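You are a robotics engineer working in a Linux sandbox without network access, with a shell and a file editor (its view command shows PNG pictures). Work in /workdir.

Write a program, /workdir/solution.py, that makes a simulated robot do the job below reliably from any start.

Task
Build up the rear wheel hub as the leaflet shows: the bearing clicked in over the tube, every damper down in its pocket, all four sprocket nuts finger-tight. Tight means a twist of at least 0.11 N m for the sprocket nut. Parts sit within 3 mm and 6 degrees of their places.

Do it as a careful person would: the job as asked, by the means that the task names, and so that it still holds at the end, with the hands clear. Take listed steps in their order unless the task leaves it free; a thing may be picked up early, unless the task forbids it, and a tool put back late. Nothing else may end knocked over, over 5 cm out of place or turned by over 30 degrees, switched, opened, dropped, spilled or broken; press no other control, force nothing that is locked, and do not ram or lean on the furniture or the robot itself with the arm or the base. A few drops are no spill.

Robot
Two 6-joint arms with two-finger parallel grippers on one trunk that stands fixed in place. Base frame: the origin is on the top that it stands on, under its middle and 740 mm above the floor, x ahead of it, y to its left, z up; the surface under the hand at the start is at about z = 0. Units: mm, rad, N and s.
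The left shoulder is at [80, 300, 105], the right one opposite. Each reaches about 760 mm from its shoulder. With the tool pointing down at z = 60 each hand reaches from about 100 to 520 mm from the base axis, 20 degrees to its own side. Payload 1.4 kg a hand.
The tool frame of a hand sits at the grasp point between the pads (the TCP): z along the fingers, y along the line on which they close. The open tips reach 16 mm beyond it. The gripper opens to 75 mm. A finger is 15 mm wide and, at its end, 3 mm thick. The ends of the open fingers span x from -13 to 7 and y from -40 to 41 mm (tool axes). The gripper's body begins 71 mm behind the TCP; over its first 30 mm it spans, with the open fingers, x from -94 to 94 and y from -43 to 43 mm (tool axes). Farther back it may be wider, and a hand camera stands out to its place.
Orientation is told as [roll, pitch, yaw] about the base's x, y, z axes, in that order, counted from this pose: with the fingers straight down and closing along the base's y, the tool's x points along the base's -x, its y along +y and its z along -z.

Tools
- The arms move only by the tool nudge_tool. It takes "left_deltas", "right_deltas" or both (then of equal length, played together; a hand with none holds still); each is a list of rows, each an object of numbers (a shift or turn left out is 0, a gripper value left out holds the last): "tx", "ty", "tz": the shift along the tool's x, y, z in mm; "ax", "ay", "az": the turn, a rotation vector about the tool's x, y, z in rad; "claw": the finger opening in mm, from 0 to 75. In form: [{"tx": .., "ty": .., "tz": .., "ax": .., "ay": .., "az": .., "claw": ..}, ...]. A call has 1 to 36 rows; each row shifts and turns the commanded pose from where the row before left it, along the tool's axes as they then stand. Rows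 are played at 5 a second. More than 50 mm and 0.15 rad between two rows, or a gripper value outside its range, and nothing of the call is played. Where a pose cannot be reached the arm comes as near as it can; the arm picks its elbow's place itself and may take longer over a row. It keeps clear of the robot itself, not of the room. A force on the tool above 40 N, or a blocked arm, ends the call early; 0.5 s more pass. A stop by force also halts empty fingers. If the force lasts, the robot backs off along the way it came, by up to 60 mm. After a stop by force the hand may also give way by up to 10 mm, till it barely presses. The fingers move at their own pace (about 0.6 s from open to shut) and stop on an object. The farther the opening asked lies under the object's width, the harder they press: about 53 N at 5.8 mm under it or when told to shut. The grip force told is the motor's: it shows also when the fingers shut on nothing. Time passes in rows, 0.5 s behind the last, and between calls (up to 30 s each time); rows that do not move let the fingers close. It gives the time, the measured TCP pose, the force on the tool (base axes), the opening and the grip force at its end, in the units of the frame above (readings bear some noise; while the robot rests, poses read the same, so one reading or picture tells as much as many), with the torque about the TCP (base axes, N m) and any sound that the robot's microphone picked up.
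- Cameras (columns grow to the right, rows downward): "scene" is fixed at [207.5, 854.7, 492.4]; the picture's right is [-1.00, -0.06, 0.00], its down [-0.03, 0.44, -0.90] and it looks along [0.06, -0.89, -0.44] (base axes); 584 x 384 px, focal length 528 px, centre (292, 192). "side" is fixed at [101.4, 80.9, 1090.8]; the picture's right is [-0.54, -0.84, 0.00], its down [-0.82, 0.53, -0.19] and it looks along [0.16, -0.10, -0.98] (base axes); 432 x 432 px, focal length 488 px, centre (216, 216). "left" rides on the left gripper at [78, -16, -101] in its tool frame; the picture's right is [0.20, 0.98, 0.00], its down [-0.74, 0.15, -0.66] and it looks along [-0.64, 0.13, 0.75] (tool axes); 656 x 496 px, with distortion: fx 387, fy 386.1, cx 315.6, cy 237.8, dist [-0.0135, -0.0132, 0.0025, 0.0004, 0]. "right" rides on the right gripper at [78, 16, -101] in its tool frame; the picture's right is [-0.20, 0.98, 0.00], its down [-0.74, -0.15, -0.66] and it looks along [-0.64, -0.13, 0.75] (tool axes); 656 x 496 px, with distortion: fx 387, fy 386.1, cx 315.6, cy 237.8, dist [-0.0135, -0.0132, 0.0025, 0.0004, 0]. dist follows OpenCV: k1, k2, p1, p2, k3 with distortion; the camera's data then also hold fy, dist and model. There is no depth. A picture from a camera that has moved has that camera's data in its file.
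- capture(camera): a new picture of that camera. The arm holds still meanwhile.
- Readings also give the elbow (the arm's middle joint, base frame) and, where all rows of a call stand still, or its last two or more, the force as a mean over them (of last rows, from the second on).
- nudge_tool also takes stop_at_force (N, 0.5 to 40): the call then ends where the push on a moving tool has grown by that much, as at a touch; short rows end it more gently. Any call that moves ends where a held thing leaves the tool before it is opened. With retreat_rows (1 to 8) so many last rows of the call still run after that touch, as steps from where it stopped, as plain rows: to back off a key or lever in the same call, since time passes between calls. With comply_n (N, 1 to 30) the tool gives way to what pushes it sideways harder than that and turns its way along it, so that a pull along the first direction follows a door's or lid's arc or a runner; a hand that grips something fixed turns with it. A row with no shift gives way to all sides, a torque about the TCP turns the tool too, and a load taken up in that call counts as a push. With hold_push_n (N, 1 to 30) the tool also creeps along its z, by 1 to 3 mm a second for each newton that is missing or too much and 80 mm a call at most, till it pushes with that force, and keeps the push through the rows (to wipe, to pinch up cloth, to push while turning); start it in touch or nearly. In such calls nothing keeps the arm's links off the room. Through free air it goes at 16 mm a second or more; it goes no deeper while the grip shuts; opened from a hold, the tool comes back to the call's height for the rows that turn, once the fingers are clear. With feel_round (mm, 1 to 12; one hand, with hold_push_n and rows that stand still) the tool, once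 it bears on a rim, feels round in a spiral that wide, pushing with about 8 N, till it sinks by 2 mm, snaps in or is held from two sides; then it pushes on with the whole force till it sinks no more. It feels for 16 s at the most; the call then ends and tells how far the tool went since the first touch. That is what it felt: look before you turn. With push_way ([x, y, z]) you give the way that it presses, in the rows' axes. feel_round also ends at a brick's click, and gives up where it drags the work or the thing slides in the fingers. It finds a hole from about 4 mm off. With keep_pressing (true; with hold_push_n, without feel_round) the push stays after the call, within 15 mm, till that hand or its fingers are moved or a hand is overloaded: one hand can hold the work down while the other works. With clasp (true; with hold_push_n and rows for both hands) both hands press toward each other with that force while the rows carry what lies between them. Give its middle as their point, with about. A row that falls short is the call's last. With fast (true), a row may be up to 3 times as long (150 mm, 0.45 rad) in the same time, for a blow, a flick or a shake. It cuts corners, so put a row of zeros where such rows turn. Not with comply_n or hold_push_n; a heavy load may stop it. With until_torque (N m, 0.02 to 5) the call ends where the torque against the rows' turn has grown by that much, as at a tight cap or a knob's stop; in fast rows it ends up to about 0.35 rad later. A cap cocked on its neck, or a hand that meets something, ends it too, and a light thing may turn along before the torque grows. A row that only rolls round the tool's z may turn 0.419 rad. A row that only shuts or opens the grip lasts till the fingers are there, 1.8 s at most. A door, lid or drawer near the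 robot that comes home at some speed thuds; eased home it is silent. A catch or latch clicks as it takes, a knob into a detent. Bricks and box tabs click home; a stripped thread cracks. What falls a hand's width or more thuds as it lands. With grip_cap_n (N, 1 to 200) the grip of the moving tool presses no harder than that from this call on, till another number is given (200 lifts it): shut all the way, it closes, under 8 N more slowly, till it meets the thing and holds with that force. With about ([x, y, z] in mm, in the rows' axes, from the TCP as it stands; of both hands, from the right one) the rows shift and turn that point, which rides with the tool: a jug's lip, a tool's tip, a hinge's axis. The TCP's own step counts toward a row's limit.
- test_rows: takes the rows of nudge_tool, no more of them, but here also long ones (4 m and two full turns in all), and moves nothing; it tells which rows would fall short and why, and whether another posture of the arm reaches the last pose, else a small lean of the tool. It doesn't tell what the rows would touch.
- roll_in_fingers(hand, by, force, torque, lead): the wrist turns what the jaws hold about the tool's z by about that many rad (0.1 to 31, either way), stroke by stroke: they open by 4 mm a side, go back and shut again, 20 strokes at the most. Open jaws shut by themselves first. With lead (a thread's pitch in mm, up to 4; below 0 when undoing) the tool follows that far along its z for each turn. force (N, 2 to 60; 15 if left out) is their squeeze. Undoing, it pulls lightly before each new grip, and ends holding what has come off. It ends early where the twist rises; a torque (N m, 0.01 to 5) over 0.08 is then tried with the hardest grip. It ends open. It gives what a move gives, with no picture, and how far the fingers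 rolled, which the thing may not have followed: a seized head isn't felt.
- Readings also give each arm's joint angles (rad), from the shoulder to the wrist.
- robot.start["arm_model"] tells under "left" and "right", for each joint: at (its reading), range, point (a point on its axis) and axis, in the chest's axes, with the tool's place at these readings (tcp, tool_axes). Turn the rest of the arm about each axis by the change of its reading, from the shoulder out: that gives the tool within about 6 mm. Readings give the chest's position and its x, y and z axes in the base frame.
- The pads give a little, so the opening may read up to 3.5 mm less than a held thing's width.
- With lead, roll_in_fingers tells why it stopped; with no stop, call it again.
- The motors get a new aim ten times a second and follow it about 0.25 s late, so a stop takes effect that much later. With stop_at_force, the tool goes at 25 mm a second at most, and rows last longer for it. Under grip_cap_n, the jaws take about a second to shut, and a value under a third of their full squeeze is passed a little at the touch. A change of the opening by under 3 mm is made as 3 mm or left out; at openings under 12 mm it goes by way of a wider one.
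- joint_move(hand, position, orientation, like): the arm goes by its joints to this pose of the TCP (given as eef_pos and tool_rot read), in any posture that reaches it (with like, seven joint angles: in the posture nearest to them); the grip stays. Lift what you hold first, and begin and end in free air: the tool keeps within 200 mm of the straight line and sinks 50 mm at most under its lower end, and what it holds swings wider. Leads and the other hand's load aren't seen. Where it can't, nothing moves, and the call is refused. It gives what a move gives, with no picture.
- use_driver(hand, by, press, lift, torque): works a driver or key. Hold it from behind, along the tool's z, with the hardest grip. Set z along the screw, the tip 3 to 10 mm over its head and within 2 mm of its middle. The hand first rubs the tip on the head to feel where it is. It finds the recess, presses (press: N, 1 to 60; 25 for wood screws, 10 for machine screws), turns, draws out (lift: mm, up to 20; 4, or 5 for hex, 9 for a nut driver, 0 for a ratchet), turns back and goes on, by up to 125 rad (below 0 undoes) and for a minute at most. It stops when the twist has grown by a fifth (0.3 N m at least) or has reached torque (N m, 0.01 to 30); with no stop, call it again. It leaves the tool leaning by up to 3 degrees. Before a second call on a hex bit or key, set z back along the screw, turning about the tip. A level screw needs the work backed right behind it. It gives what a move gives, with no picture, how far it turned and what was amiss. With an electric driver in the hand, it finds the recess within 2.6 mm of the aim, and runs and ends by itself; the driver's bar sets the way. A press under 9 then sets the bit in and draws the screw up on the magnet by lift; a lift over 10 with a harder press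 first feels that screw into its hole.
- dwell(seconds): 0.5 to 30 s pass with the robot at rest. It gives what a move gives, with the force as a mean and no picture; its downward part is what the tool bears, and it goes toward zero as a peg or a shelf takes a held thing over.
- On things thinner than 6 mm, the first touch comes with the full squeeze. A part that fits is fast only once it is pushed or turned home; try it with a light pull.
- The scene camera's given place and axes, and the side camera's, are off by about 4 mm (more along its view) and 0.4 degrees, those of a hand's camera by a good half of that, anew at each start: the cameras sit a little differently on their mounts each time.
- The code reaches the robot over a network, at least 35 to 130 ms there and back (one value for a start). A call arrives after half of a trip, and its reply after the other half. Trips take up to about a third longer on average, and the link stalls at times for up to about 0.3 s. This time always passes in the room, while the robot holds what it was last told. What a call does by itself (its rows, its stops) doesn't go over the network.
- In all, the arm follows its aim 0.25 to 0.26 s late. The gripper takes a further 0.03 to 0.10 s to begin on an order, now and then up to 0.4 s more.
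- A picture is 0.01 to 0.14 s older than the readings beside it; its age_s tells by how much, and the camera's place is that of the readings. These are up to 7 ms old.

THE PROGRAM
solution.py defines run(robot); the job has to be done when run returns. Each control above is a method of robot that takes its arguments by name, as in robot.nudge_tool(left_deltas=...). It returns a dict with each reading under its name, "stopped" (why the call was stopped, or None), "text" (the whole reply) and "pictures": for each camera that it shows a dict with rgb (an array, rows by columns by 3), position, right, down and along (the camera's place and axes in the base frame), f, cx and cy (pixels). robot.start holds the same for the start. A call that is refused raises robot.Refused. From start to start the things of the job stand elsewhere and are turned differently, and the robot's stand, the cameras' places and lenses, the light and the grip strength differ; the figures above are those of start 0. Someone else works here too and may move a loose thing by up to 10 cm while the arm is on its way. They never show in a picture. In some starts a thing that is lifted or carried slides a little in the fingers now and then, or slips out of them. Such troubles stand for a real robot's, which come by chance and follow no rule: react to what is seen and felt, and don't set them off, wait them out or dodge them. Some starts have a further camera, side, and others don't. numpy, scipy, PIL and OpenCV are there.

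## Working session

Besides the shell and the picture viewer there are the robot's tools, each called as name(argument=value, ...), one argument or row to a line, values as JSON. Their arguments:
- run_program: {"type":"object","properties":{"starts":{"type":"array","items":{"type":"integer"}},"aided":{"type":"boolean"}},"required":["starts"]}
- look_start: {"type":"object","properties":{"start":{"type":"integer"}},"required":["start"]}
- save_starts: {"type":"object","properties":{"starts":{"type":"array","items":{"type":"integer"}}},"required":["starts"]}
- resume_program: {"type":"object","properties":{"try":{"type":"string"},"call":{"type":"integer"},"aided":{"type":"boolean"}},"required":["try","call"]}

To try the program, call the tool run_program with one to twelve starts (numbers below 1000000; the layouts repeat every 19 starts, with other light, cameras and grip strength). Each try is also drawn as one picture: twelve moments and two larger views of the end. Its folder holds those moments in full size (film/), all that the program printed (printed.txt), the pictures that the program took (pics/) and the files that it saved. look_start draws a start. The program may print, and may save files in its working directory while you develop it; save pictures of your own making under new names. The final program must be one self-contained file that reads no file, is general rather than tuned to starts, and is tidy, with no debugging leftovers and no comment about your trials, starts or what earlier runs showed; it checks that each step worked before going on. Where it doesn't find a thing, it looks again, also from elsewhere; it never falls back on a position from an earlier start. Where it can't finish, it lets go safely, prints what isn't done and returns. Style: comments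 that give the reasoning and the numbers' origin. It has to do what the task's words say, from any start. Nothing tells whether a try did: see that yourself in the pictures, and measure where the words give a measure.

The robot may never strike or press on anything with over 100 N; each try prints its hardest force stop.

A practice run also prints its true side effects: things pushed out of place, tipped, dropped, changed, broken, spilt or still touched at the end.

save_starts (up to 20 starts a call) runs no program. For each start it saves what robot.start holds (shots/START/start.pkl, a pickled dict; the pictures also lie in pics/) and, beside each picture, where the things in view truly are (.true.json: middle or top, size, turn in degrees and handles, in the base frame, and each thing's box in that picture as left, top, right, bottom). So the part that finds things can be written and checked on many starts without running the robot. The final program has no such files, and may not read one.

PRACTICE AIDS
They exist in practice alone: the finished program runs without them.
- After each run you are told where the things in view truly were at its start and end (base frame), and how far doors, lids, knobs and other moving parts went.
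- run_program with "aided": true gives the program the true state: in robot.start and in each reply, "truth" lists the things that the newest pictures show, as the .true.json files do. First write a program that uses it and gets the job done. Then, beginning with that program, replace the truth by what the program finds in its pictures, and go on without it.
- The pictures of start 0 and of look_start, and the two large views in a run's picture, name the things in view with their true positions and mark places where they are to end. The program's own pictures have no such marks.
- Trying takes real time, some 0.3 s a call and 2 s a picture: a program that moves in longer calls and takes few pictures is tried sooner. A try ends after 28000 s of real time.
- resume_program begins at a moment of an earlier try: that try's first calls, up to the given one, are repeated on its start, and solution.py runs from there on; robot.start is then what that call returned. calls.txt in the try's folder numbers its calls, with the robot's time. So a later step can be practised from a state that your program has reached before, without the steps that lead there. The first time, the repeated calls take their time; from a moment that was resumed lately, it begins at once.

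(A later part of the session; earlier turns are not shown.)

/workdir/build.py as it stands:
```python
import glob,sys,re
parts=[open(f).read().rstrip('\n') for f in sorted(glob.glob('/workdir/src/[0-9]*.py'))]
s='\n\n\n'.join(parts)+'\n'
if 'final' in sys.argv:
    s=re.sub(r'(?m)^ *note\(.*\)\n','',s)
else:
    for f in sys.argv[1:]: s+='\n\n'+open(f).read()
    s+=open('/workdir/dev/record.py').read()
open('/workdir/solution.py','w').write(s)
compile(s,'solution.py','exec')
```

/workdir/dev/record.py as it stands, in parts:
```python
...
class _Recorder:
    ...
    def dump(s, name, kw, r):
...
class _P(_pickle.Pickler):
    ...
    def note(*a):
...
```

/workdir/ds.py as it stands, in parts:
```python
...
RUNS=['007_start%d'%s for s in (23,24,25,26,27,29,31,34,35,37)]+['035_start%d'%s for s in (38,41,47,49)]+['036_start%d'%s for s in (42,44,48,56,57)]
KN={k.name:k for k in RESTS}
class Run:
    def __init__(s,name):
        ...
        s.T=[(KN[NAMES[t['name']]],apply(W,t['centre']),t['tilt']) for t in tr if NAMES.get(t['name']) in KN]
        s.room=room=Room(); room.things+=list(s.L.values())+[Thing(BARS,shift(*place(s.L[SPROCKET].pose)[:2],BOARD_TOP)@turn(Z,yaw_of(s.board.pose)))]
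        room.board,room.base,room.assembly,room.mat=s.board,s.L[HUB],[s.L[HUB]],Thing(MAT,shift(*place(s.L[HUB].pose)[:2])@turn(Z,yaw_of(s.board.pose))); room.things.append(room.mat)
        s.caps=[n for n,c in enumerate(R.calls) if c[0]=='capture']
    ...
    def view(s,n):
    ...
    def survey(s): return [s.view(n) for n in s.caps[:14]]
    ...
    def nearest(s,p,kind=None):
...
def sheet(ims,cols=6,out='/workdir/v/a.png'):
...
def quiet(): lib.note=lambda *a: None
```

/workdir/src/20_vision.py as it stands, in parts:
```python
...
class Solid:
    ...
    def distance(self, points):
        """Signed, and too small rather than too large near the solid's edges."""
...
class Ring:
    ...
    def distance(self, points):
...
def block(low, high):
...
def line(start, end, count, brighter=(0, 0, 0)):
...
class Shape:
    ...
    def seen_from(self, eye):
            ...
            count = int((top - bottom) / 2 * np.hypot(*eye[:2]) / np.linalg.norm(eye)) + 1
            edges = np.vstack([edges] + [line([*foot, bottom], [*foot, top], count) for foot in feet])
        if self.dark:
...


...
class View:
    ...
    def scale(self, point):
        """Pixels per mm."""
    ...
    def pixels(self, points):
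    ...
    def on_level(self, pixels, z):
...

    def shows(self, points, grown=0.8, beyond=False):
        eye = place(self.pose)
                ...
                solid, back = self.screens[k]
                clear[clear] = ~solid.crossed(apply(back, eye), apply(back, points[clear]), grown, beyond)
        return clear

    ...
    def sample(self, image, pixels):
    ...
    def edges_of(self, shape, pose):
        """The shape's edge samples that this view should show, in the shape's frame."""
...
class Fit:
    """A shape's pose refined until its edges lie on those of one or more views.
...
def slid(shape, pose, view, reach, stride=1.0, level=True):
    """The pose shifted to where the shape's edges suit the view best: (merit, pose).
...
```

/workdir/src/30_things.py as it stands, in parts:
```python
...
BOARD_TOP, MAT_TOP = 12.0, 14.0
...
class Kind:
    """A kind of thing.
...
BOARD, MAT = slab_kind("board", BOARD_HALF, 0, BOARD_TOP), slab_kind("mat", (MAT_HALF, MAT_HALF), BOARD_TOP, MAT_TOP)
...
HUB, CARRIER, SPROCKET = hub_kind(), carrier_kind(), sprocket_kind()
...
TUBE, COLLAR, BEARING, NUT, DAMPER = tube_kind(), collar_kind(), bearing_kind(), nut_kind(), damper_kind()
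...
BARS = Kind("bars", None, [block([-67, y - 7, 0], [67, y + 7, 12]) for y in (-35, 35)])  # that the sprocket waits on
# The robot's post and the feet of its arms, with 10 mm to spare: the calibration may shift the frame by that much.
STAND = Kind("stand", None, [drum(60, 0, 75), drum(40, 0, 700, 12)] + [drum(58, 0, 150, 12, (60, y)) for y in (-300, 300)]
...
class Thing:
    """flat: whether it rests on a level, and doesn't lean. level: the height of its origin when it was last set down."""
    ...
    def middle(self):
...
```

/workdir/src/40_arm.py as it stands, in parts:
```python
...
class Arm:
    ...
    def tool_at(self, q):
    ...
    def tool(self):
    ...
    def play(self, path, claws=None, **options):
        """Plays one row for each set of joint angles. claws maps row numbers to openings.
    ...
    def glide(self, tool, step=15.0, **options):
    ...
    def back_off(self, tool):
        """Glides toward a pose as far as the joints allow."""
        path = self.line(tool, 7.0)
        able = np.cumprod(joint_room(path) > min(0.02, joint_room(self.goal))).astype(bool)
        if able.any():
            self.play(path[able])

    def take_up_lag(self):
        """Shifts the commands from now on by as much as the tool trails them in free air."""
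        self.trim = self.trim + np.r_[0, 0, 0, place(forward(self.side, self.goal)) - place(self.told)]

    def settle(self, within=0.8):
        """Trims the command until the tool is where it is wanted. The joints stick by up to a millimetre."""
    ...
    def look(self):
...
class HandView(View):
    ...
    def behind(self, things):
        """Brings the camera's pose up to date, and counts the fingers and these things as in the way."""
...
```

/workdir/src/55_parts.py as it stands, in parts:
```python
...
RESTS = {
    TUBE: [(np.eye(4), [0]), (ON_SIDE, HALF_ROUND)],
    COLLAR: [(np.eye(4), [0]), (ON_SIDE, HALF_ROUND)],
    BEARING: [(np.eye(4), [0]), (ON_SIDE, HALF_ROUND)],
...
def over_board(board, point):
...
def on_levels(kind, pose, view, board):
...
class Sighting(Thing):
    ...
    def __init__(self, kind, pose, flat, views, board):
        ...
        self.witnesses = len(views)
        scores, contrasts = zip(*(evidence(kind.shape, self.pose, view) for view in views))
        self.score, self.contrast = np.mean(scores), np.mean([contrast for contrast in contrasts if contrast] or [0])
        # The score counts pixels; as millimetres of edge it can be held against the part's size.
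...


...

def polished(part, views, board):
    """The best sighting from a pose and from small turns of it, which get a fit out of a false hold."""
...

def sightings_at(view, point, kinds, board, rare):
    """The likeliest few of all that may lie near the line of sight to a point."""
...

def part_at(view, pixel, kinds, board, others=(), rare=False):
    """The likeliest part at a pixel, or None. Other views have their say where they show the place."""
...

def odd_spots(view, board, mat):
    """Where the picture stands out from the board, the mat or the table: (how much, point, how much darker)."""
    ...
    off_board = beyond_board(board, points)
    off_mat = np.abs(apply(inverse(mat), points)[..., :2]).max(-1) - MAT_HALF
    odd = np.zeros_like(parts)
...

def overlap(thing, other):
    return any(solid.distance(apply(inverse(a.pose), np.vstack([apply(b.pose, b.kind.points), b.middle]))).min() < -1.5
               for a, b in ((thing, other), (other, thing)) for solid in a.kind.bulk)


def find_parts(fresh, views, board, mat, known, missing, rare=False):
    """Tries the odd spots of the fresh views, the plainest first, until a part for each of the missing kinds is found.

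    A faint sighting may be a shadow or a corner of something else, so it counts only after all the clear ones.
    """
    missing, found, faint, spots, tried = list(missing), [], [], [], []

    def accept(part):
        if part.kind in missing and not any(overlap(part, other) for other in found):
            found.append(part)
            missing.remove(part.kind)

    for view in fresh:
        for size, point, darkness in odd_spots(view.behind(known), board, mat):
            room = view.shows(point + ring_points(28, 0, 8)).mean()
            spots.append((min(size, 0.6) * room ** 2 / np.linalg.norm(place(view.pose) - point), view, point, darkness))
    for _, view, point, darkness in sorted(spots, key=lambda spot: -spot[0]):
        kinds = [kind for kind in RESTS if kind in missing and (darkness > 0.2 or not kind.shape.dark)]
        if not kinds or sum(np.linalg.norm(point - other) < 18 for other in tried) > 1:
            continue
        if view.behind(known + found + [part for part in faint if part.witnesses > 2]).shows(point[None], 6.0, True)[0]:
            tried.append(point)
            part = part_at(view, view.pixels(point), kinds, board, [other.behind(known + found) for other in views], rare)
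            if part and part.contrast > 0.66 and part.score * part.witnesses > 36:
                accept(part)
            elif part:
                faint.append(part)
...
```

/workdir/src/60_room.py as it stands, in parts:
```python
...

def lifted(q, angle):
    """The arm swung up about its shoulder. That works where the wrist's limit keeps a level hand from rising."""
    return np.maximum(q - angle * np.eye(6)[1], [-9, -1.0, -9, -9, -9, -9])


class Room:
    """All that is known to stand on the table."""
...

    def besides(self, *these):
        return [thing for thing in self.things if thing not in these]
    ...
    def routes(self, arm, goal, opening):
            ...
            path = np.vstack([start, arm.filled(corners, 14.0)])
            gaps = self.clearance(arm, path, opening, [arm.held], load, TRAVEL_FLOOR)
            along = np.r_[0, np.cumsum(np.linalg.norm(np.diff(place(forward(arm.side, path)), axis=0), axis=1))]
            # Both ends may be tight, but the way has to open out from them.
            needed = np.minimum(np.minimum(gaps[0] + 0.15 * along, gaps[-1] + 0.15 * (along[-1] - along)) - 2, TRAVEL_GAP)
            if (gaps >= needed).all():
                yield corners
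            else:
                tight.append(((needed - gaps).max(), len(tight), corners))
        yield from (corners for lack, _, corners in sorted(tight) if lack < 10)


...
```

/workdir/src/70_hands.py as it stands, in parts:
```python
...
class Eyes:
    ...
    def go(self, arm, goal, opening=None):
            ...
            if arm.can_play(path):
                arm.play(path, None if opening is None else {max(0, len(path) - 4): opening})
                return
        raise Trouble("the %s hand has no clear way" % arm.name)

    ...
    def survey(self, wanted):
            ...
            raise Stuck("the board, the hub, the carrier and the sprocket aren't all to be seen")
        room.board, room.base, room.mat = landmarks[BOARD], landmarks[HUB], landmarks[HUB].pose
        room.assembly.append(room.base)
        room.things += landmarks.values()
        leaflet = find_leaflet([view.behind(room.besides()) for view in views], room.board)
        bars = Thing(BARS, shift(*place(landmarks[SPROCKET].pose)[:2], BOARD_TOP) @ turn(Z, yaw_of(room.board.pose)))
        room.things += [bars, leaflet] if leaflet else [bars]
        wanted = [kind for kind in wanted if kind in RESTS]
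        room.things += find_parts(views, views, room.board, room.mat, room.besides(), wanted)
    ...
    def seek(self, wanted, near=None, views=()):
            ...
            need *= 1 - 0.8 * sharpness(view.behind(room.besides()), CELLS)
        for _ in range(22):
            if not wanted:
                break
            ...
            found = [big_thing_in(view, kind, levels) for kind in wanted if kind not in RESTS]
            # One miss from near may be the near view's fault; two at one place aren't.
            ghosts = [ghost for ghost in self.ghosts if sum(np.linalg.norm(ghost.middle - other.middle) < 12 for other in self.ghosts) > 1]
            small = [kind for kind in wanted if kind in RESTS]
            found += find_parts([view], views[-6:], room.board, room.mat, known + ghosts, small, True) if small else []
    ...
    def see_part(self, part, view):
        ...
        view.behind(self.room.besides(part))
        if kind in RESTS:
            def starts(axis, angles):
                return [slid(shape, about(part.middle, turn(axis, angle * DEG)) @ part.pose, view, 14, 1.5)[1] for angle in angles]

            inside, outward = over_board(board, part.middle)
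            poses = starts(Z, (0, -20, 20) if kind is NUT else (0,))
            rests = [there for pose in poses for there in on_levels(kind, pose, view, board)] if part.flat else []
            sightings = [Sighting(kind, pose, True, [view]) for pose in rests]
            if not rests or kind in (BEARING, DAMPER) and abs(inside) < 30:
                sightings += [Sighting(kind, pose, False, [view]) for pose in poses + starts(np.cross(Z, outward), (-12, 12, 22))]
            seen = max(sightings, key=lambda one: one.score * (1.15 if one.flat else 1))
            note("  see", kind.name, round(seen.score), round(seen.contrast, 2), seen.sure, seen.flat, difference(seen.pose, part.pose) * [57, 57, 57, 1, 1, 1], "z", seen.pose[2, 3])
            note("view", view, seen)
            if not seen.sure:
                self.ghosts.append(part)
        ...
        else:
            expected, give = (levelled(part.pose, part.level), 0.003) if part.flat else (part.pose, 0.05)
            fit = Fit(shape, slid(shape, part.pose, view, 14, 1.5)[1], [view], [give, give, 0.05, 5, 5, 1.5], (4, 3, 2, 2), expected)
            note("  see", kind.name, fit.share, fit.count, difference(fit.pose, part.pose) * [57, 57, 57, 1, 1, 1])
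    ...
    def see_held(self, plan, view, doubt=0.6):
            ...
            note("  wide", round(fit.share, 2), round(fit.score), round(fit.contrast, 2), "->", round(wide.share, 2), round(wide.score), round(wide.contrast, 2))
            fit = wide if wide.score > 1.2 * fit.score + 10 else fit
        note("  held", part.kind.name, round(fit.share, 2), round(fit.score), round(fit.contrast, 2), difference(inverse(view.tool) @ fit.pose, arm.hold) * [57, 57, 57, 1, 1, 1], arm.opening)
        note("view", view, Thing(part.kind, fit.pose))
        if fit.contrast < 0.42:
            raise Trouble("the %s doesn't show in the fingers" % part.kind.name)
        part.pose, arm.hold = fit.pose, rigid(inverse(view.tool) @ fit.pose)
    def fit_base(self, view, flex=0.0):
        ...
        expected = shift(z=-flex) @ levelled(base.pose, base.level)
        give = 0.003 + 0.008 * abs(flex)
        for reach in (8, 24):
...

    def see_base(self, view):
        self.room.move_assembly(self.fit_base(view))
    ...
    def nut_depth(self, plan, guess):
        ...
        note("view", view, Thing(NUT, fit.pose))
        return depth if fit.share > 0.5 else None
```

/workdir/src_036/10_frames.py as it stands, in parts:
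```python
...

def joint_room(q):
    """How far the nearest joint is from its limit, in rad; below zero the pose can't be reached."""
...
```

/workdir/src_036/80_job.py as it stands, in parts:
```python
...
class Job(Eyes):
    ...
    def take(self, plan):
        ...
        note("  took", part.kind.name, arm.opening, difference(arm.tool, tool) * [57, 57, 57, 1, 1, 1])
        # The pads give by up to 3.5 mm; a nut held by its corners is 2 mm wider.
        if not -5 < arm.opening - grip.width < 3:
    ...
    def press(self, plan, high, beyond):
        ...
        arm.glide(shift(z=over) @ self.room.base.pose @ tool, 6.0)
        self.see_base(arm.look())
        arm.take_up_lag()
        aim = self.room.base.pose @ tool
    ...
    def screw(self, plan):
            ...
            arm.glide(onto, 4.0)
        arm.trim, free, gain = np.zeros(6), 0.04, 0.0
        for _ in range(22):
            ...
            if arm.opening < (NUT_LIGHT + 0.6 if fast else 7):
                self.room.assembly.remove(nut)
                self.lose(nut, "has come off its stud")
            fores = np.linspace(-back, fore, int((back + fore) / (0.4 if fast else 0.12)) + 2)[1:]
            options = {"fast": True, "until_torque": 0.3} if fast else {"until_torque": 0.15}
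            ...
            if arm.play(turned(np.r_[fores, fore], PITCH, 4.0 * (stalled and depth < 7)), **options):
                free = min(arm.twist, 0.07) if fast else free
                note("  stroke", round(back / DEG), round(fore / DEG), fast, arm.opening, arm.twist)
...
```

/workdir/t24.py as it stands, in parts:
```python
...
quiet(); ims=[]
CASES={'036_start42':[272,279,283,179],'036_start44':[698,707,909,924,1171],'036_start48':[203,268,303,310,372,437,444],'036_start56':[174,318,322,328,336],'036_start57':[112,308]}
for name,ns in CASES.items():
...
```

View /workdir/runs/036_start48/film.png

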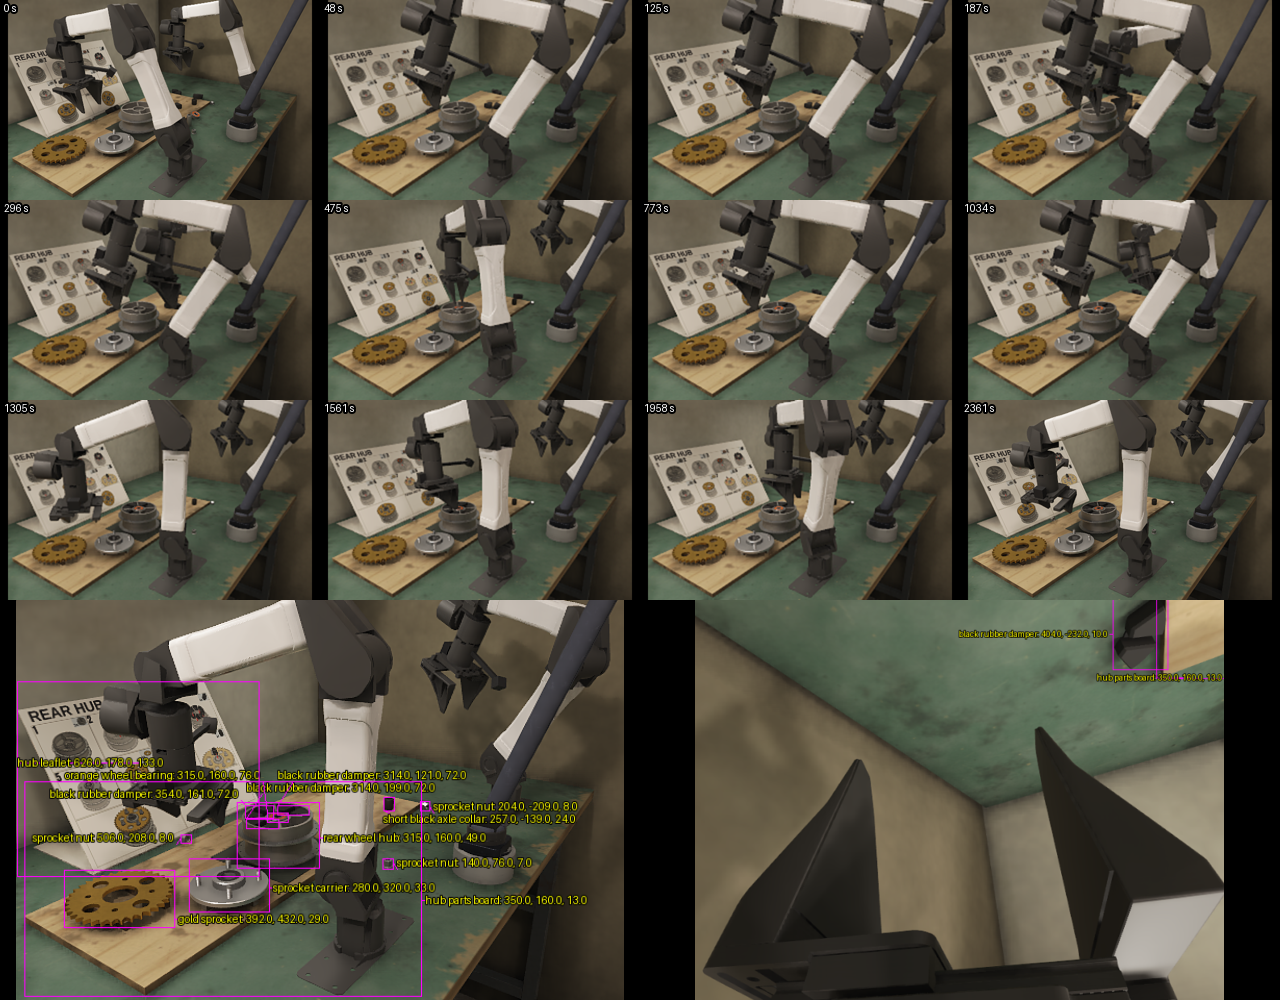

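```bash
cd /workdir && cat > t28.py <<'E'
from ds import *
import lib
ims=[]
for name in ['036_start48','036_start42','036_start44','036_start56','036_start57','035_start38','035_start41','035_start47']:
    r=Run(name); xs,ys=np.arange(-100,1000,4.),np.arange(-1000,1000,4.); P=np.stack([*np.meshgrid(xs,ys,indexing='ij'),np.zeros((len(xs),len(ys)))],-1)
    acc=np.zeros(P.shape); w=np.zeros(P.shape[:2])
    for n in r.caps[:14]+r.caps[14::9][:25]:
        v=r.view(n); sh=v.shows(P); c=v.sample(v.rgb.astype(np.float32),v.pixels(P)); ww=sh*(v.pose[2,3]/300)**6; acc+=c*ww[...,None]; w+=ww
    im=(255*(acc/(w[...,None]+1e-9)/255)**.6).astype(np.uint8)[::-1,::-1,::-1].copy()
    for y in (-700,-600,-500,500,600,700): cv2.line(im,(int((1000-y)/4),0),(int((1000-y)/4),300),(0,0,255),1)
    for x in (0,500,700): cv2.line(im,(0,int((1000-x)/4)),(500,int((1000-x)/4)),(0,0,255),1)
    cv2.putText(im,name+' %d'%r.board.pose[1,3],(2,12),0,.45,(0,255,255),1); ims.append(im)
sheet(ims,3)
E
python3 t28.py
```

```text
(no output)
```

View /workdir/v/a.png

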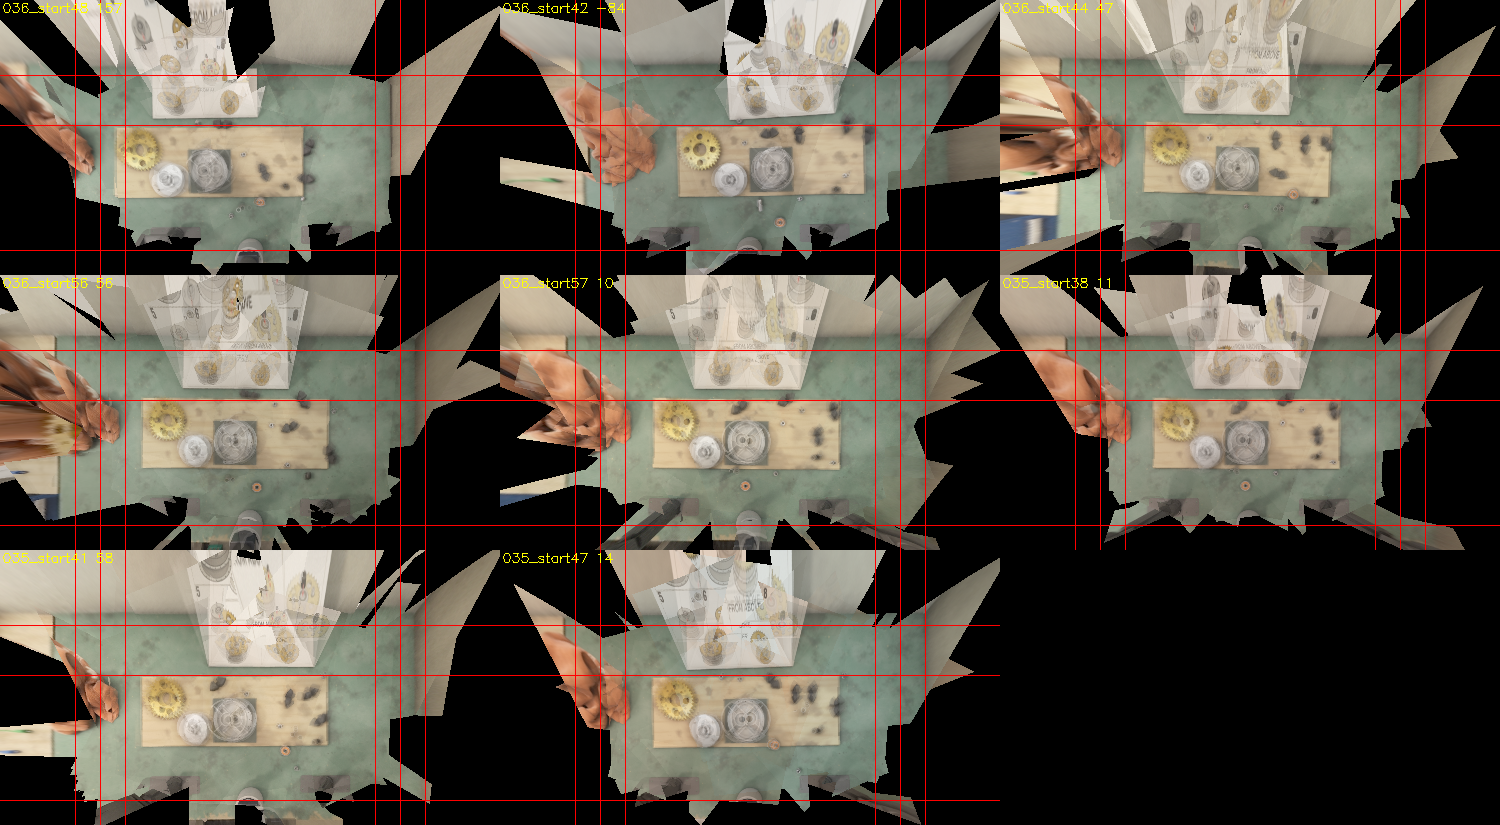

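```bash
cd /workdir && python3 - <<'E'
import re
def sub(f,a,b,n=1):
    s=open(f).read(); assert s.count(a)>=1,(f,a); assert n==0 or s.count(a)==n,(f,a,s.count(a)); open(f,'w').write(s.replace(a,b))
A='src/40_arm.py'
sub(A,'''        """Glides toward a pose as far as the joints allow."""
        path = self.line(tool, 7.0)
        able = np.cumprod(joint_room(path) > min(0.02, joint_room(self.goal))).astype(bool)
        if able.any():
            self.play(path[able])

    def take_up_lag(self):
        """Shifts the commands from now on by as much as the tool trails them in free air."""
        self.trim = self.trim + np.r_[0, 0, 0, place(forward(self.side, self.goal)) - place(self.told)]
''','''        """Glides toward a pose as far as the joints allow, and gains what then lacks of its height by the shoulder."""
        path = self.line(tool, 7.0)
        path = np.vstack([self.goal, path[np.cumprod(joint_room(path) > min(0.02, joint_room(self.goal))).astype(bool)]])
        swings = lifted(path[-1], np.arange(1, 16)[:, None] * 0.018)
        self.play(np.vstack([path, swings[self.tool_at(swings)[:, 2, 3] < tool[2, 3] + 3]])[int(len(path) > 1):])

    def find_command(self):
        """The robot's command is known only as a sum of steps. In free air the tool rests within 0.5 degrees and 4 mm of it."""
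        off = difference(self.told, self.aim).reshape(2, 3)
        sizes = np.linalg.norm(off, axis=1) + 1e-9
        self.aim = moved(self.aim, (off * (1 - 0.7 * np.minimum([0.5 * DEG, 4.0] / sizes, 1))[:, None]).ravel())

    def take_up_lag(self):
        """Shifts the commands from now on by as much as the tool trails them in free air."""
        self.trim[3:] = place(self.aim) - place(self.told)
''')
R='src/60_room.py'
sub(R,'''

def lifted(q, angle):
    """The arm swung up about its shoulder. That works where the wrist's limit keeps a level hand from rising."""
    return np.maximum(q - angle * np.eye(6)[1], [-9, -1.0, -9, -9, -9, -9])
''','')
sub('src/10_frames.py','''def joint_room(q):''','''def lifted(q, angle):
    """The arm swung up about its shoulder. That works where the wrist's limit keeps a level hand from rising."""
    return np.maximum(q - angle * np.eye(6)[1], [-9, -1.0, -9, -9, -9, -9])


def joint_room(q):''')
sub(R,'''            gaps = self.clearance(arm, path, opening, [arm.held], load, TRAVEL_FLOOR)
            along = np.r_[0, np.cumsum(np.linalg.norm(np.diff(place(forward(arm.side, path)), axis=0), axis=1))]
            # Both ends may be tight, but the way has to open out from them.
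            needed = np.minimum(np.minimum(gaps[0] + 0.15 * along, gaps[-1] + 0.15 * (along[-1] - along)) - 2, TRAVEL_GAP)
            if (gaps >= needed).all():
                yield corners
            else:
                tight.append(((needed - gaps).max(), len(tight), corners))
        yield from (corners for lack, _, corners in sorted(tight) if lack < 10)
''','''            gaps = self.clearance(arm, path, opening, [arm.held], load)
            heights = self.clearance(arm, path, opening, self.things, load, TRAVEL_FLOOR)
            along = np.r_[0, np.cumsum(np.linalg.norm(np.diff(place(forward(arm.side, path)), axis=0), axis=1))]
            # Both ends may be tight, but the way has to open out from them.
            lack = max((np.minimum(np.minimum(has[0] + slope * along, has[-1] + slope * (along[-1] - along)) - 2, TRAVEL_GAP) - has).max()
                       for has, slope in ((gaps, 0.15), (heights, 0.3)))
            if lack <= 0:
                yield corners
            elif gaps.min() > min(gaps[0], gaps[-1], 8) - 2:
                tight.append((lack, len(tight), corners))
        yield from (corners for _, _, corners in sorted(tight))
''')
T='src/30_things.py'
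sub(T,'''# The robot's post and''','''# In the board's frame: the wall on the right and a rag on the left, each with 15 mm to spare.
SURROUNDINGS = Kind("surroundings", None, [block([-400, -800, 0], [400, -705, 800]), block([-130, 450, 0], [220, 800, 90])])
# The robot's post and''')
H='src/70_hands.py'
sub(H,'''                arm.play(path, None if opening is None else {max(0, len(path) - 4): opening})
                return
''','''                arm.play(path, None if opening is None else {max(0, len(path) - 4): opening})
                return arm.find_command()
''')
sub(H,'''        room.board, room.base, room.mat = landmarks[BOARD], landmarks[HUB], landmarks[HUB].pose
        room.assembly.append(room.base)
        room.things += landmarks.values()
        leaflet = find_leaflet([view.behind(room.besides()) for view in views], room.board)
        bars = Thing(BARS, shift(*place(landmarks[SPROCKET].pose)[:2], BOARD_TOP) @ turn(Z, yaw_of(room.board.pose)))
        room.things += [bars, leaflet] if leaflet else [bars]
''','''        room.furnish(landmarks)
        room.things += filter(None, [find_leaflet([view.behind(room.besides()) for view in views], room.board)])
''')
sub(R,'''    def besides(self''','''    def furnish(self, landmarks):
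        """Takes in the big things, and what goes with them."""
        self.board, self.base = landmarks[BOARD], landmarks[HUB]
        square = turn(Z, yaw_of(self.board.pose))
        self.mat = Thing(MAT, shift(*place(self.base.pose)[:2]) @ square)
        bars = Thing(BARS, shift(*place(landmarks[SPROCKET].pose)[:2], BOARD_TOP) @ square)
        self.things += [*landmarks.values(), self.mat, bars, Thing(SURROUNDINGS, self.board.pose)]
        self.assembly.append(self.base)

    def besides(self''')
sub('ds.py','''s.room=room=Room(); room.things+=list(s.L.values())+[Thing(BARS,shift(*place(s.L[SPROCKET].pose)[:2],BOARD_TOP)@turn(Z,yaw_of(s.board.pose)))]
        room.board,room.base,room.assembly,room.mat=s.board,s.L[HUB],[s.L[HUB]],Thing(MAT,shift(*place(s.L[HUB].pose)[:2])@turn(Z,yaw_of(s.board.pose))); room.things.append(room.mat)''','''s.room=room=Room(); room.furnish(s.L)''')
E
cat v/c0.txt v/c1.txt | wc -l
```

```text
14
```

```bash
cd /workdir && python3 - <<'E'
def sub(f,a,b,n=1):
    s=open(f).read(); assert s.count(a)>=1,(f,a); assert n==0 or s.count(a)==n,(f,a,s.count(a)); open(f,'w').write(s.replace(a,b))
def between(f,a,b,new):
    s=open(f).read(); i=s.index(a); j=s.index(b,i); open(f,'w').write(s[:i]+new+s[j:])
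H='src/70_hands.py'
between(H,'''        if kind in RESTS:
            def starts''','''        else:
            expected, give''','''        if kind in RESTS:
            seen = polished([part], [view], board)
            if not seen or seen.contrast < 0.66:
                # Some sides of a part show few edges, so what was seen from other sides isn't given up lightly.
                other = polished(sightings_at(view, part.middle, [kind], board, True)[:2], [view], board)
                note("   other", seen and (round(seen.score), round(seen.contrast, 2)), other and (round(other.score), round(other.contrast, 2), int(tilt_of(other.pose) / DEG)))
                seen = other if not seen or other and other.score > 1.3 * max(seen.score, 0) + 10 else seen
            note("  see", kind.name, seen and (round(seen.score), round(seen.contrast, 2), seen.flat, difference(seen.pose, part.pose) * [57, 57, 57, 1, 1, 1], "z", seen.pose[2, 3]))
            note("view", view, seen or part)
            if not seen or seen.contrast < 0.46 or not looks_like(kind, seen.pose, view):
                self.ghosts.append(part)
                self.lose(part, "isn't where it was")
            part.pose, part.flat = seen.pose, seen.flat
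''')
sub(H,'''fit = wide if wide.score > 1.2 * fit.score + 10 else fit''','''fit = wide if wide.score > 1.2 * fit.score + 10 and wide.contrast > min(0.6, fit.contrast + 0.15) else fit''')
sub(H,'''        if fit.contrast < 0.42:
''','''        if fit.contrast < (0.35 if shape.dark else 0.42):
''')
between(H,'''        give = 0.003 + 0.008 * abs(flex)''','''    def see_base''','''        give, shape, last = 0.003 + 0.008 * abs(flex), base.kind.shape, shift(z=-flex) @ base.pose
        # A carrier in the fingers hides nearly all of the hub; what little shows can't tell that it has gone.
        plain = len(view.edges_of(shape, last)) > 24
        for reach in (8, 24) if plain else (2,):
            start = slid(shape, last, view, reach, reach / 16 + 0.5)[1]
            fit = Fit(shape, start, [view], [give, give, 0.03, 3, 3, 0.7 + abs(flex)], (4, 3, 2, 2), expected)
            note("  base", base.kind.name, round(fit.share, 2), round(fit.count), difference(fit.pose, levelled(base.pose, base.level)) * [57, 57, 57, 1, 1, 1])
            note("view", view, Thing(base.kind, fit.pose))
            if fit.share > 0.5 and fit.count > 4:
                return fit.pose
        if plain:
            self.lose(base, "isn't where it was")
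        return last

''')
sub(H,'''        for _ in range(22):
            if not wanted:''','''        for look in range(22):
            if not wanted:''')
sub(H,'''            # One miss from near may be the near view's fault; two at one place aren't.
            ghosts = [ghost for ghost in self.ghosts if sum(np.linalg.norm(ghost.middle - other.middle) < 12 for other in self.ghosts) > 1]
''','''            # One miss from near may be the near view's fault; two at one place aren't, unless the part is nowhere else.
            ghosts = [ghost for ghost in self.ghosts if sum(np.linalg.norm(ghost.middle - other.middle) < 12 for other in self.ghosts) > 1]
            ghosts = ghosts if look < 8 else []
''')
sub(H,'''        return depth if fit.share > 0.5 else None''','''        return depth if fit.contrast > 0.56 else None''')
J='src/80_job.py'
sub(J,'''        # The pads give by up to 3.5 mm; a nut''','''        if arm.opening < 3:
            self.ghosts.append(part)
            self.lose(part, "wasn't between the fingers")
        # The pads give by up to 3.5 mm; a nut''')
between(J,'''            self.see_base(arm.look())
            onto = self''','''        arm.trim, free''','''            depth = self.nut_depth(plan, depth)
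            if depth is None:
                self.room.assembly.remove(nut)
                self.lose(nut, "has come off its stud")
            onto = self.room.base.pose @ shift(z=-depth) @ plan.end @ grip.tool
            arm.glide(shift(z=14) @ onto)
            arm.settle()
            arm.glide(onto, 4.0)
''')
sub(J,'''                self.room.assembly.remove(nut)
                self.lose(nut, "has come off its stud")
            fores''','''                raise Trouble("the fingers have missed the nut")
            fores''')
sub(J,'''free = min(arm.twist, 0.07) if fast else free''','''free = np.clip(arm.twist, 0.02, 0.07) if fast else free''')
P='src/55_parts.py'
between(P,'''def polished(''','''def sightings_at''','''def polished(guesses, views, board):
    """The best sighting from these and from small turns of them, which get a fit out of a false hold; or None."""
    sightings = []
    for part in guesses:
        kind, coarse, outward = part.kind, [view.coarse(part) for view in views], over_board(board, part.middle)[1]
        yaws = (-8, 8) if kind is DAMPER or tilt_of(part.pose) > 60 * DEG else (-20, 20) if kind is NUT else ()
        leans = () if part.flat else (-16, -8, 8, 16)
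        for turning in [0 * Z] + [yaw * Z for yaw in yaws] + [lean * np.cross(Z, outward) for lean in leans]:
            pose = about(part.middle, turn(turning * DEG)) @ part.pose
            pose = slid(kind.shape, pose, coarse[0], max(5, round(5 * coarse[0].scale(part.middle))))[1]
            for there in on_levels(kind, pose, views[0], board) if part.flat else [pose]:
                sightings.append(Sighting(kind, Sighting(kind, there, part.flat, coarse, board).pose, part.flat, views, board))
    return max(sightings, key=lambda one: one.score, default=None)


''')
sub(P,'''    off_mat = np.abs(apply(inverse(mat), points)''','''    off_mat = np.abs(apply(inverse(mat.pose), points)''')
E
cat v/c0.txt v/c1.txt | wc -l; ps aux | grep t26 | head -3
```

```text
17
agent     8527  0.0  0.0   4320  2636 ?        S    19:16   0:00 grep t26
```

```bash
cd /workdir && sleep 75; cat > t29.py <<'E'
from ds import *
quiet()
for name in RUNS:
    f=f'/workdir/runs/{name}/cands.pkl'
    if not os.path.exists(f): continue
    r=Run(name); C=pickle.load(open(f,'rb')); bad=[]
    for k,p,tilt in r.T:
        near=[c for c in C if np.linalg.norm((c['point']-p)[:2])<(32 if k in (DAMPER,TUBE) else 22)]
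        good=[]
        for c in near:
            if c['S']:
                n,pose,flat,score,con=c['S'][0]; e=np.linalg.norm(apply(pose,KN[n].middle)-p)
                good.append((n==k.name and e<6,n,round(e),int(score),round(con,2)))
        if not any(g[0] and g[4]>.6 for g in good): bad.append((k.name,p.round()[:2],round(tilt),len(near),sum(c['hidden'] for c in near),good))
    gh=[]
    for c in C:
        if c['S']:
            n,pose,flat,score,con=c['S'][0]; m=apply(pose,KN[n].middle)
            if con>.55 and min(np.linalg.norm(m-p) for _,p,_ in r.T)>25: gh.append((n,int(tilt_of(pose)/DEG),int(m[0]),int(m[1]),int(score),round(con,2)))
    print(name,r.start%19,'ghosts',gh)
    for b in bad: print('    ',*b)
E
python3 t29.py 2>&1 | sed 's/np.True_/T/g; s/np.False_/F/g; s/np.float64//g; s/False/F/g'
```

```text
007_start23 4 ghosts [('nut', 0, 419, 17, 24, (0.82)), ('nut', 179, 418, 18, 21, (0.77)), ('tube', 90, 398, 187, 22, (0.57))]
007_start24 5 ghosts [('tube', 89, 433, 302, 7, (0.55))]
007_start25 6 ghosts [('bearing', 0, 521, 569, 13, (0.59))]
007_start26 7 ghosts [('tube', 90, 397, 277, 23, (0.57))]
007_start27 8 ghosts [('damper', 0, 226, -387, 25, (0.61))]
007_start29 10 ghosts [('damper', 48, 471, 94, 34, (0.65)), ('collar', 89, 375, 354, 12, (0.55)), ('tube', 90, 444, 425, 18, (0.7))]
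     nut [ 200. -213.] 97 2 0 [(T, 'nut', 3, 13, (0.59)), (F, 'tube', 16, 21, (0.63))]
007_start31 12 ghosts [('nut', 99, 474, -46, 15, (0.65)), ('damper', 8, 360, -280, 43, (0.62)), ('nut', 0, 197, 36, 32, (0.78)), ('nut', 0, 476, -46, 22, (0.74)), ('tube', 90, 444, 347, 18, (0.68))]
007_start34 15 ghosts [('damper', 0, 417, -28, 40, (0.58))]
007_start35 16 ghosts [('tube', 90, 387, 219, 20, (0.82))]
007_start37 18 ghosts []
     damper [509.  -0.] 52 4 0 [(F, 'tube', 19, 10, (0.49)), (F, 'damper', 19, 13, (0.49)), (T, 'damper', 3, 18, (0.48)), (T, 'damper', 2, 16, (0.48))]
035_start38 0 ghosts []
035_start41 3 ghosts [('nut', 0, 415, 12, 21, (0.77)), ('nut', 0, 415, 13, 21, (0.77)), ('tube', 89, 380, 275, 18, (0.71)), ('tube', 0, 467, 564, 18, (0.78))]
035_start47 9 ghosts [('damper', 0, 278, 216, 19, (0.58)), ('bearing', 0, 339, 292, 12, (0.68))]
     nut [ 116. -197.] 0 2 2 []
035_start49 11 ghosts [('damper', 0, 406, 364, 25, (0.56)), ('tube', 90, 454, 325, 13, (0.65))]
036_start42 4 ghosts [('nut', 0, 419, 20, 25, (0.84)), ('nut', 0, 419, 20, 16, (0.69)), ('damper', 0, 436, -52, 50, (0.67)), ('tube', 89, 325, 19, 15, (0.57)), ('tube', 89, 378, 119, 14, (0.58)), ('tube', 90, 349, 194, 17, (0.81))]
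036_start44 6 ghosts []
     nut [503. -31.] 101 4 0 [(T, 'nut', 2, 10, (0.59)), (T, 'nut', 2, 11, (0.6))]
036_start48 10 ghosts [('damper', 47, 473, 96, 40, (0.69)), ('collar', 90, 377, 354, 16, (0.6)), ('collar', 89, 351, 361, 16, (0.61)), ('damper', 0, 435, 411, 22, (0.56))]
     nut [502. 207.] 101 5 5 []
036_start56 18 ghosts [('nut', 100, 396, -318, 7, (0.55)), ('damper', 17, 307, -325, 40, (0.57)), ('collar', 89, 409, 251, 14, (0.57)), ('tube', 89, 423, 342, 11, (0.56))]
036_start57 0 ghosts [('tube', 90, 446, 273, 15, (0.74))]
```

```bash
cd /workdir && python3 - <<'E'
def sub(f,a,b,n=1):
    s=open(f).read(); assert s.count(a)>=1,(f,a); assert n==0 or s.count(a)==n,(f,a,s.count(a)); open(f,'w').write(s.replace(a,b))
def between(f,a,b,new):
    s=open(f).read(); i=s.index(a); j=s.index(b,i) if b else len(s); open(f,'w').write(s[:i]+new+s[j:])
P='src/55_parts.py'
sub(P,'''        scores, contrasts = zip(*(evidence(kind.shape, self.pose, view) for view in views))
''','''        # The calibration leaves the views up to a millimetre at odds.
        poses = [Fit(kind.shape, self.pose, [view], [0.005] * 3 + [0.5] * 3, (2,)).pose if views[1:] else self.pose for view in views]
        scores, contrasts = zip(*(evidence(kind.shape, pose, view) for pose, view in zip(poses, views)))
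''')
between(P,'def part_at(','def odd_spots','''def overlap(thing, other):
    points = [np.vstack([apply(one.pose, one.kind.points), one.middle]) for one in (thing, other)]
    return any(solid.distance(apply(inverse(one.pose), inner)).min() < -2.0
               for one, inner in zip((other, thing), points) for solid in one.kind.bulk)


def part_at(view, point, kinds, board, others, known, rare):
    """The likeliest part near the line of sight to a point, or None. Other views have their say where they show the place."""

    def guesses_in(view, point):
        return [one for one in sightings_at(view, point, kinds, board, rare)
                if not any(overlap(one, thing) for thing in known if thing.kind not in (BOARD, MAT))]

    guesses = guesses_in(view, point)
    if not guesses or guesses[0].contrast < 0.45:
        return None
    views = [view] + clear_views([other for other in others if other is not view], guesses[0].middle, 14)[:2]
    sightings = [Sighting(one.kind, one.pose, one.flat, views, board) for one in guesses]
    for again in views[:0:-1]:
        best = max(sightings, key=lambda one: one.score)
        if not 0.45 < best.contrast < 0.7:
            break
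        sightings += [Sighting(one.kind, one.pose, one.flat, views, board) for one in guesses_in(again, best.middle)]
    best = max(sightings, key=lambda one: one.score)
    if 0.48 < best.contrast < 0.7:
        best = max(best, polished([best], views, board) or best, key=lambda one: one.score)
    note("   at", point, len(views), len(sightings), best.kind.name, int(tilt_of(best.pose) / DEG), best.middle.round(), int(best.score), round(best.contrast, 2), best.sure)
    return best if best.sure else None


''')
s=open(P).read(); i=s.rindex('def overlap'); j=s.index('def find_parts'); open(P,'w').write(s[:i]+s[j:])
sub(P,'''        if view.behind(known + found + [part for part in faint if part.witnesses > 2]).shows(point[None], 6.0, True)[0]:
            tried.append(point)
            part = part_at(view, view.pixels(point), kinds, board, [other.behind(known + found) for other in views], rare)
''','''        foot = view.on_level(view.pixels(point), BOARD_TOP if beyond_board(board, point) < 0 else 4.0)
        if view.behind(known + found + [part for part in faint if part.witnesses > 2]).shows(foot, 3.0)[0]:
            tried.append(point)
            part = part_at(view, point, kinds, board, [other.behind(known + found) for other in views], known + found, rare)
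''')
sub('src/20_vision.py','''    def shows(self, points, grown=0.8, beyond=False):''','''    def shows(self, points, grown=0.8):''')
sub('src/20_vision.py','''apply(back, points[clear]), grown, beyond)''','''apply(back, points[clear]), grown)''')
sub('src/20_vision.py','''[line([*foot, bottom], [*foot, top], count) for foot in feet])''','''[line([*foot, bottom], [*foot, top], count) for foot in feet])''')
E
cat > t30.py <<'E'
# full find_parts on the recorded surveys
from ds import *
import sys,lib
cv2.setNumThreads(1)
names=RUNS[int(sys.argv[1])::2] if sys.argv[1].isdigit() else sys.argv[1:]
for name in names:
    log=open(f'/workdir/v/fp_{name}.txt','w'); lib.note=lambda *a: print(*a,file=log,flush=True)
    r=Run(name); V=r.survey(); t0=time.time()
    F=find_parts(V,V,r.board,r.room.mat,r.room.besides(),[TUBE,BEARING,COLLAR]+[DAMPER,NUT]*4)
    pickle.dump([(p.kind.name,p.pose,p.flat) for p in F],open(f'/workdir/runs/{name}/parts2.pkl','wb'))
    out=[]
    for p in F:
        k,q,tilt=r.nearest(p.middle); e=np.linalg.norm(q-p.middle); t=tilt_of(p.pose)/DEG
        if k in (TUBE,BEARING,COLLAR): t=min(t,180-t); tilt=min(tilt,180-tilt)
        if k is not p.kind or e>4 or abs(t-tilt)>8: out.append('%s(%d,%d) t%d/%d e%.0f s%d c%.2f w%d'%(p.kind.name,*p.middle[:2],t,tilt,e,p.score,p.contrast,p.witnesses))
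    miss=['%s(%d,%d)t%d'%(k.name,*q[:2],tilt) for k,q,tilt in r.T if not any(p.kind is k and np.linalg.norm(p.middle-q)<12 for p in F)]
    print(name,'L%d'%(r.start%19),'%ds'%(time.time()-t0),len(F),'of',len(r.T),'odd',out,'missed',miss,flush=True)
E
(python3 t30.py 0 > v/c0.txt 2>&1 &) ; python3 t30.py 1 > v/c1.txt 2>&1; sleep 20; cat v/c0.txt v/c1.txt
```

```text
007_start23 L4 19s 11 of 9 odd ['nut(418,17) t0/0 e101 s22 c0.75 w3', 'nut(507,36) t179/0 e128 s19 c0.74 w1'] missed []
007_start25 L6 20s 11 of 11 odd [] missed []
007_start27 L8 14s 11 of 11 odd [] missed []
007_start31 L12 14s 11 of 9 odd ['nut(474,-46) t0/0 e106 s17 c0.69 w3', 'nut(196,36) t0/0 e153 s26 c0.75 w2'] missed []
007_start35 L16 58s 11 of 11 odd [] missed []
035_start38 L0 16s 11 of 11 odd [] missed []
035_start47 L9 19s 11 of 11 odd [] missed []
036_start42 L4 26s 11 of 9 odd ['nut(419,20) t0/0 e101 s22 c0.75 w3', 'nut(508,39) t179/0 e128 s19 c0.75 w1'] missed []
036_start48 L10 46s 11 of 11 odd [] missed []
036_start57 L0 14s 11 of 11 odd [] missed []
007_start24 L5 18s 11 of 11 odd [] missed []
007_start26 L7 17s 11 of 11 odd [] missed []
007_start29 L10 24s 11 of 11 odd [] missed []
007_start34 L15 27s 11 of 11 odd [] missed []
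007_start37 L18 61s 11 of 11 odd [] missed []
035_start41 L3 15s 11 of 10 odd ['nut(416,12) t0/0 e117 s21 c0.76 w2'] missed []
035_start49 L11 21s 11 of 11 odd [] missed []
036_start44 L6 22s 11 of 11 odd [] missed []
036_start56 L18 45s 11 of 11 odd [] missed []
```

```bash
cd /workdir && cat t6.py; cat lint.py | head -30; python3 build.py && python3 lint.py
```

```text
from lib import *
import sys
def note(*a): pass
import lib; lib.note=note
def show(p):
    if not p: return '-'
    part=p.part; T=part.pose@p.symmetry@p.grip.tool
    return '%s lean %d cost %.1f pick-tilt %d'%(p.arm.name[0],round(p.grip.lean/DEG),p.cost,180-tilt_of(T)/DEG)+('' if p.seats else ' -> %s tilt %d'%(apply(p.end,part.kind.middle).round(),tilt_of(p.end)/DEG))
for s in sys.argv[1:]:
    arms,room,L,parts=bench_for(s); J=Job.__new__(Job); J.room=room; J.arms=arms; J.planner=P=Planner(room,arms)
    print('==',s,int(s)%19,place(room.base.pose).round())
    for kind in ORDER:
        if not room.loose(kind): print('  no',kind.name); continue
        t=time.time(); d=cheapest(filter(None,map(P.direct,room.loose(kind)))); out=show(d); part=(d.part if d else room.loose(kind)[0]); at=(part.middle.round(),int(tilt_of(part.pose)/DEG))
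        for k in range(3):
            if d and d.cost<=11: break
            r=cheapest(filter(None,[d]+[P.relayed(p) for p in room.loose(kind)])); out+=' | relay '+show(r)
            if not r or r.seats: d=r; break
            part=r.part; part.pose=set_on(kind,turn(Z,yaw_of(r.end)) if tilt_of(r.end)<.9 else turn(rotvec(r.end)),*apply(r.end,kind.middle)[:2],apply(r.end,kind.points)[:,2].min())
            d=P.direct(part); out+=' | then '+show(d)
        if d and kind is not NUT: w=P.pressing(d); out+='   press '+('%s %d %.1f'%(w.arm.name[0],round(w.grip.lean/DEG),w.cost) if w else 'NONE')
        print('  ',kind.name,*at,out,'%.0fs'%(time.time()-t))
        if d: room.assembly.append(d.part); J.take_as_home(d)
        else: room.things.remove(part)
import ast,builtins,symtable,sys,re
src=open('/workdir/solution.py').read(); top=symtable.symtable(src,'s','exec')
G={s.get_name() for s in top.get_symbols() if s.is_assigned() or s.is_imported() or s.is_namespace()}|set(dir(builtins))|{'note','_rec'}
used=set()
def walk(t):
    for s in t.get_symbols():
        if s.is_referenced() and (s.is_global() or t is top):
            used.add(s.get_name())
            if s.get_name() not in G: print('undefined',s.get_name(),'in',t.get_name())
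        if t.get_type()=='function' and s.is_local() and not s.is_referenced() and not s.get_name().startswith(('_','.')) and not any(s.get_name() in [x.get_name() for x in c.get_symbols()] for c in t.get_children()): print('unused',s.get_name(),'in',t.get_name())
    for c in t.get_children(): walk(c)
walk(top)
print('unused globals',sorted(G-used-set(dir(builtins))))
tree=ast.parse(src); attrs={n.attr for n in ast.walk(tree) if isinstance(n,ast.Attribute) and isinstance(n.ctx,ast.Load)}
print('unused methods',[f.name for c in tree.body if isinstance(c,ast.ClassDef) for f in c.body if isinstance(f,ast.FunctionDef) and f.name not in attrs and not f.name.startswith('__')])
print('unread attrs',sorted({n.attr for n in ast.walk(tree) if isinstance(n,ast.Attribute) and isinstance(n.ctx,ast.Store)}-attrs))
defs={f.name for c in tree.body if isinstance(c,ast.ClassDef) for f in c.body if isinstance(f,ast.FunctionDef)}|{n.attr for n in ast.walk(tree) if isinstance(n,ast.Attribute) and isinstance(n.ctx,ast.Store)}
print('unknown',sorted({n.attr for n in ast.walk(tree) if isinstance(n,ast.Attribute) and isinstance(n.value,ast.Name) and n.value.id in('self','arm','plan','room','seat','grip','part','view','kind')}-defs))
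unused self in crossed
unused grown in crossed
unused spacing in outline
unused edges in fourfold
unused phase in fourfold
unused count in seen_from
unused eye in hide_behind
unused self in sample
unused thick in finger_slice
unused opening in finger_solids
unused side in hand_points
unused z in genexpr
unused rings in bearing_kind
unused radius in level
unused marks in filled
unused arms in solve
unused colours in round_centres
unused lift in fit_big
unused view in big_thing_in
unused outward in guesses_at
unused spread in likeliest
unused ring in clear_views
unused outward in polished
unused darkness in odd_spots
unused crowded in odd_spots
unused these in besides
unused kinds in loose
unused height in damper_grips
unused overlap in damper_grips
unused leans in damper_grips
unused point in fingertips_on
unused opening in fingertips_on
unused filled in seating
unused upright in putting
unused turned in raising
unused grips in raising
unused levels in seek
unused reach in fitted
unused middle in see_seated
unused self in let_go
unused self in peck
unused self in turn_held
unused self in withdraw
unused s in persistent_id
unused s in persistent_load
unused globals ['_io', '_load', '_os', '_sys']
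unused methods ['persistent_id']
unread attrs []
unknown []
```

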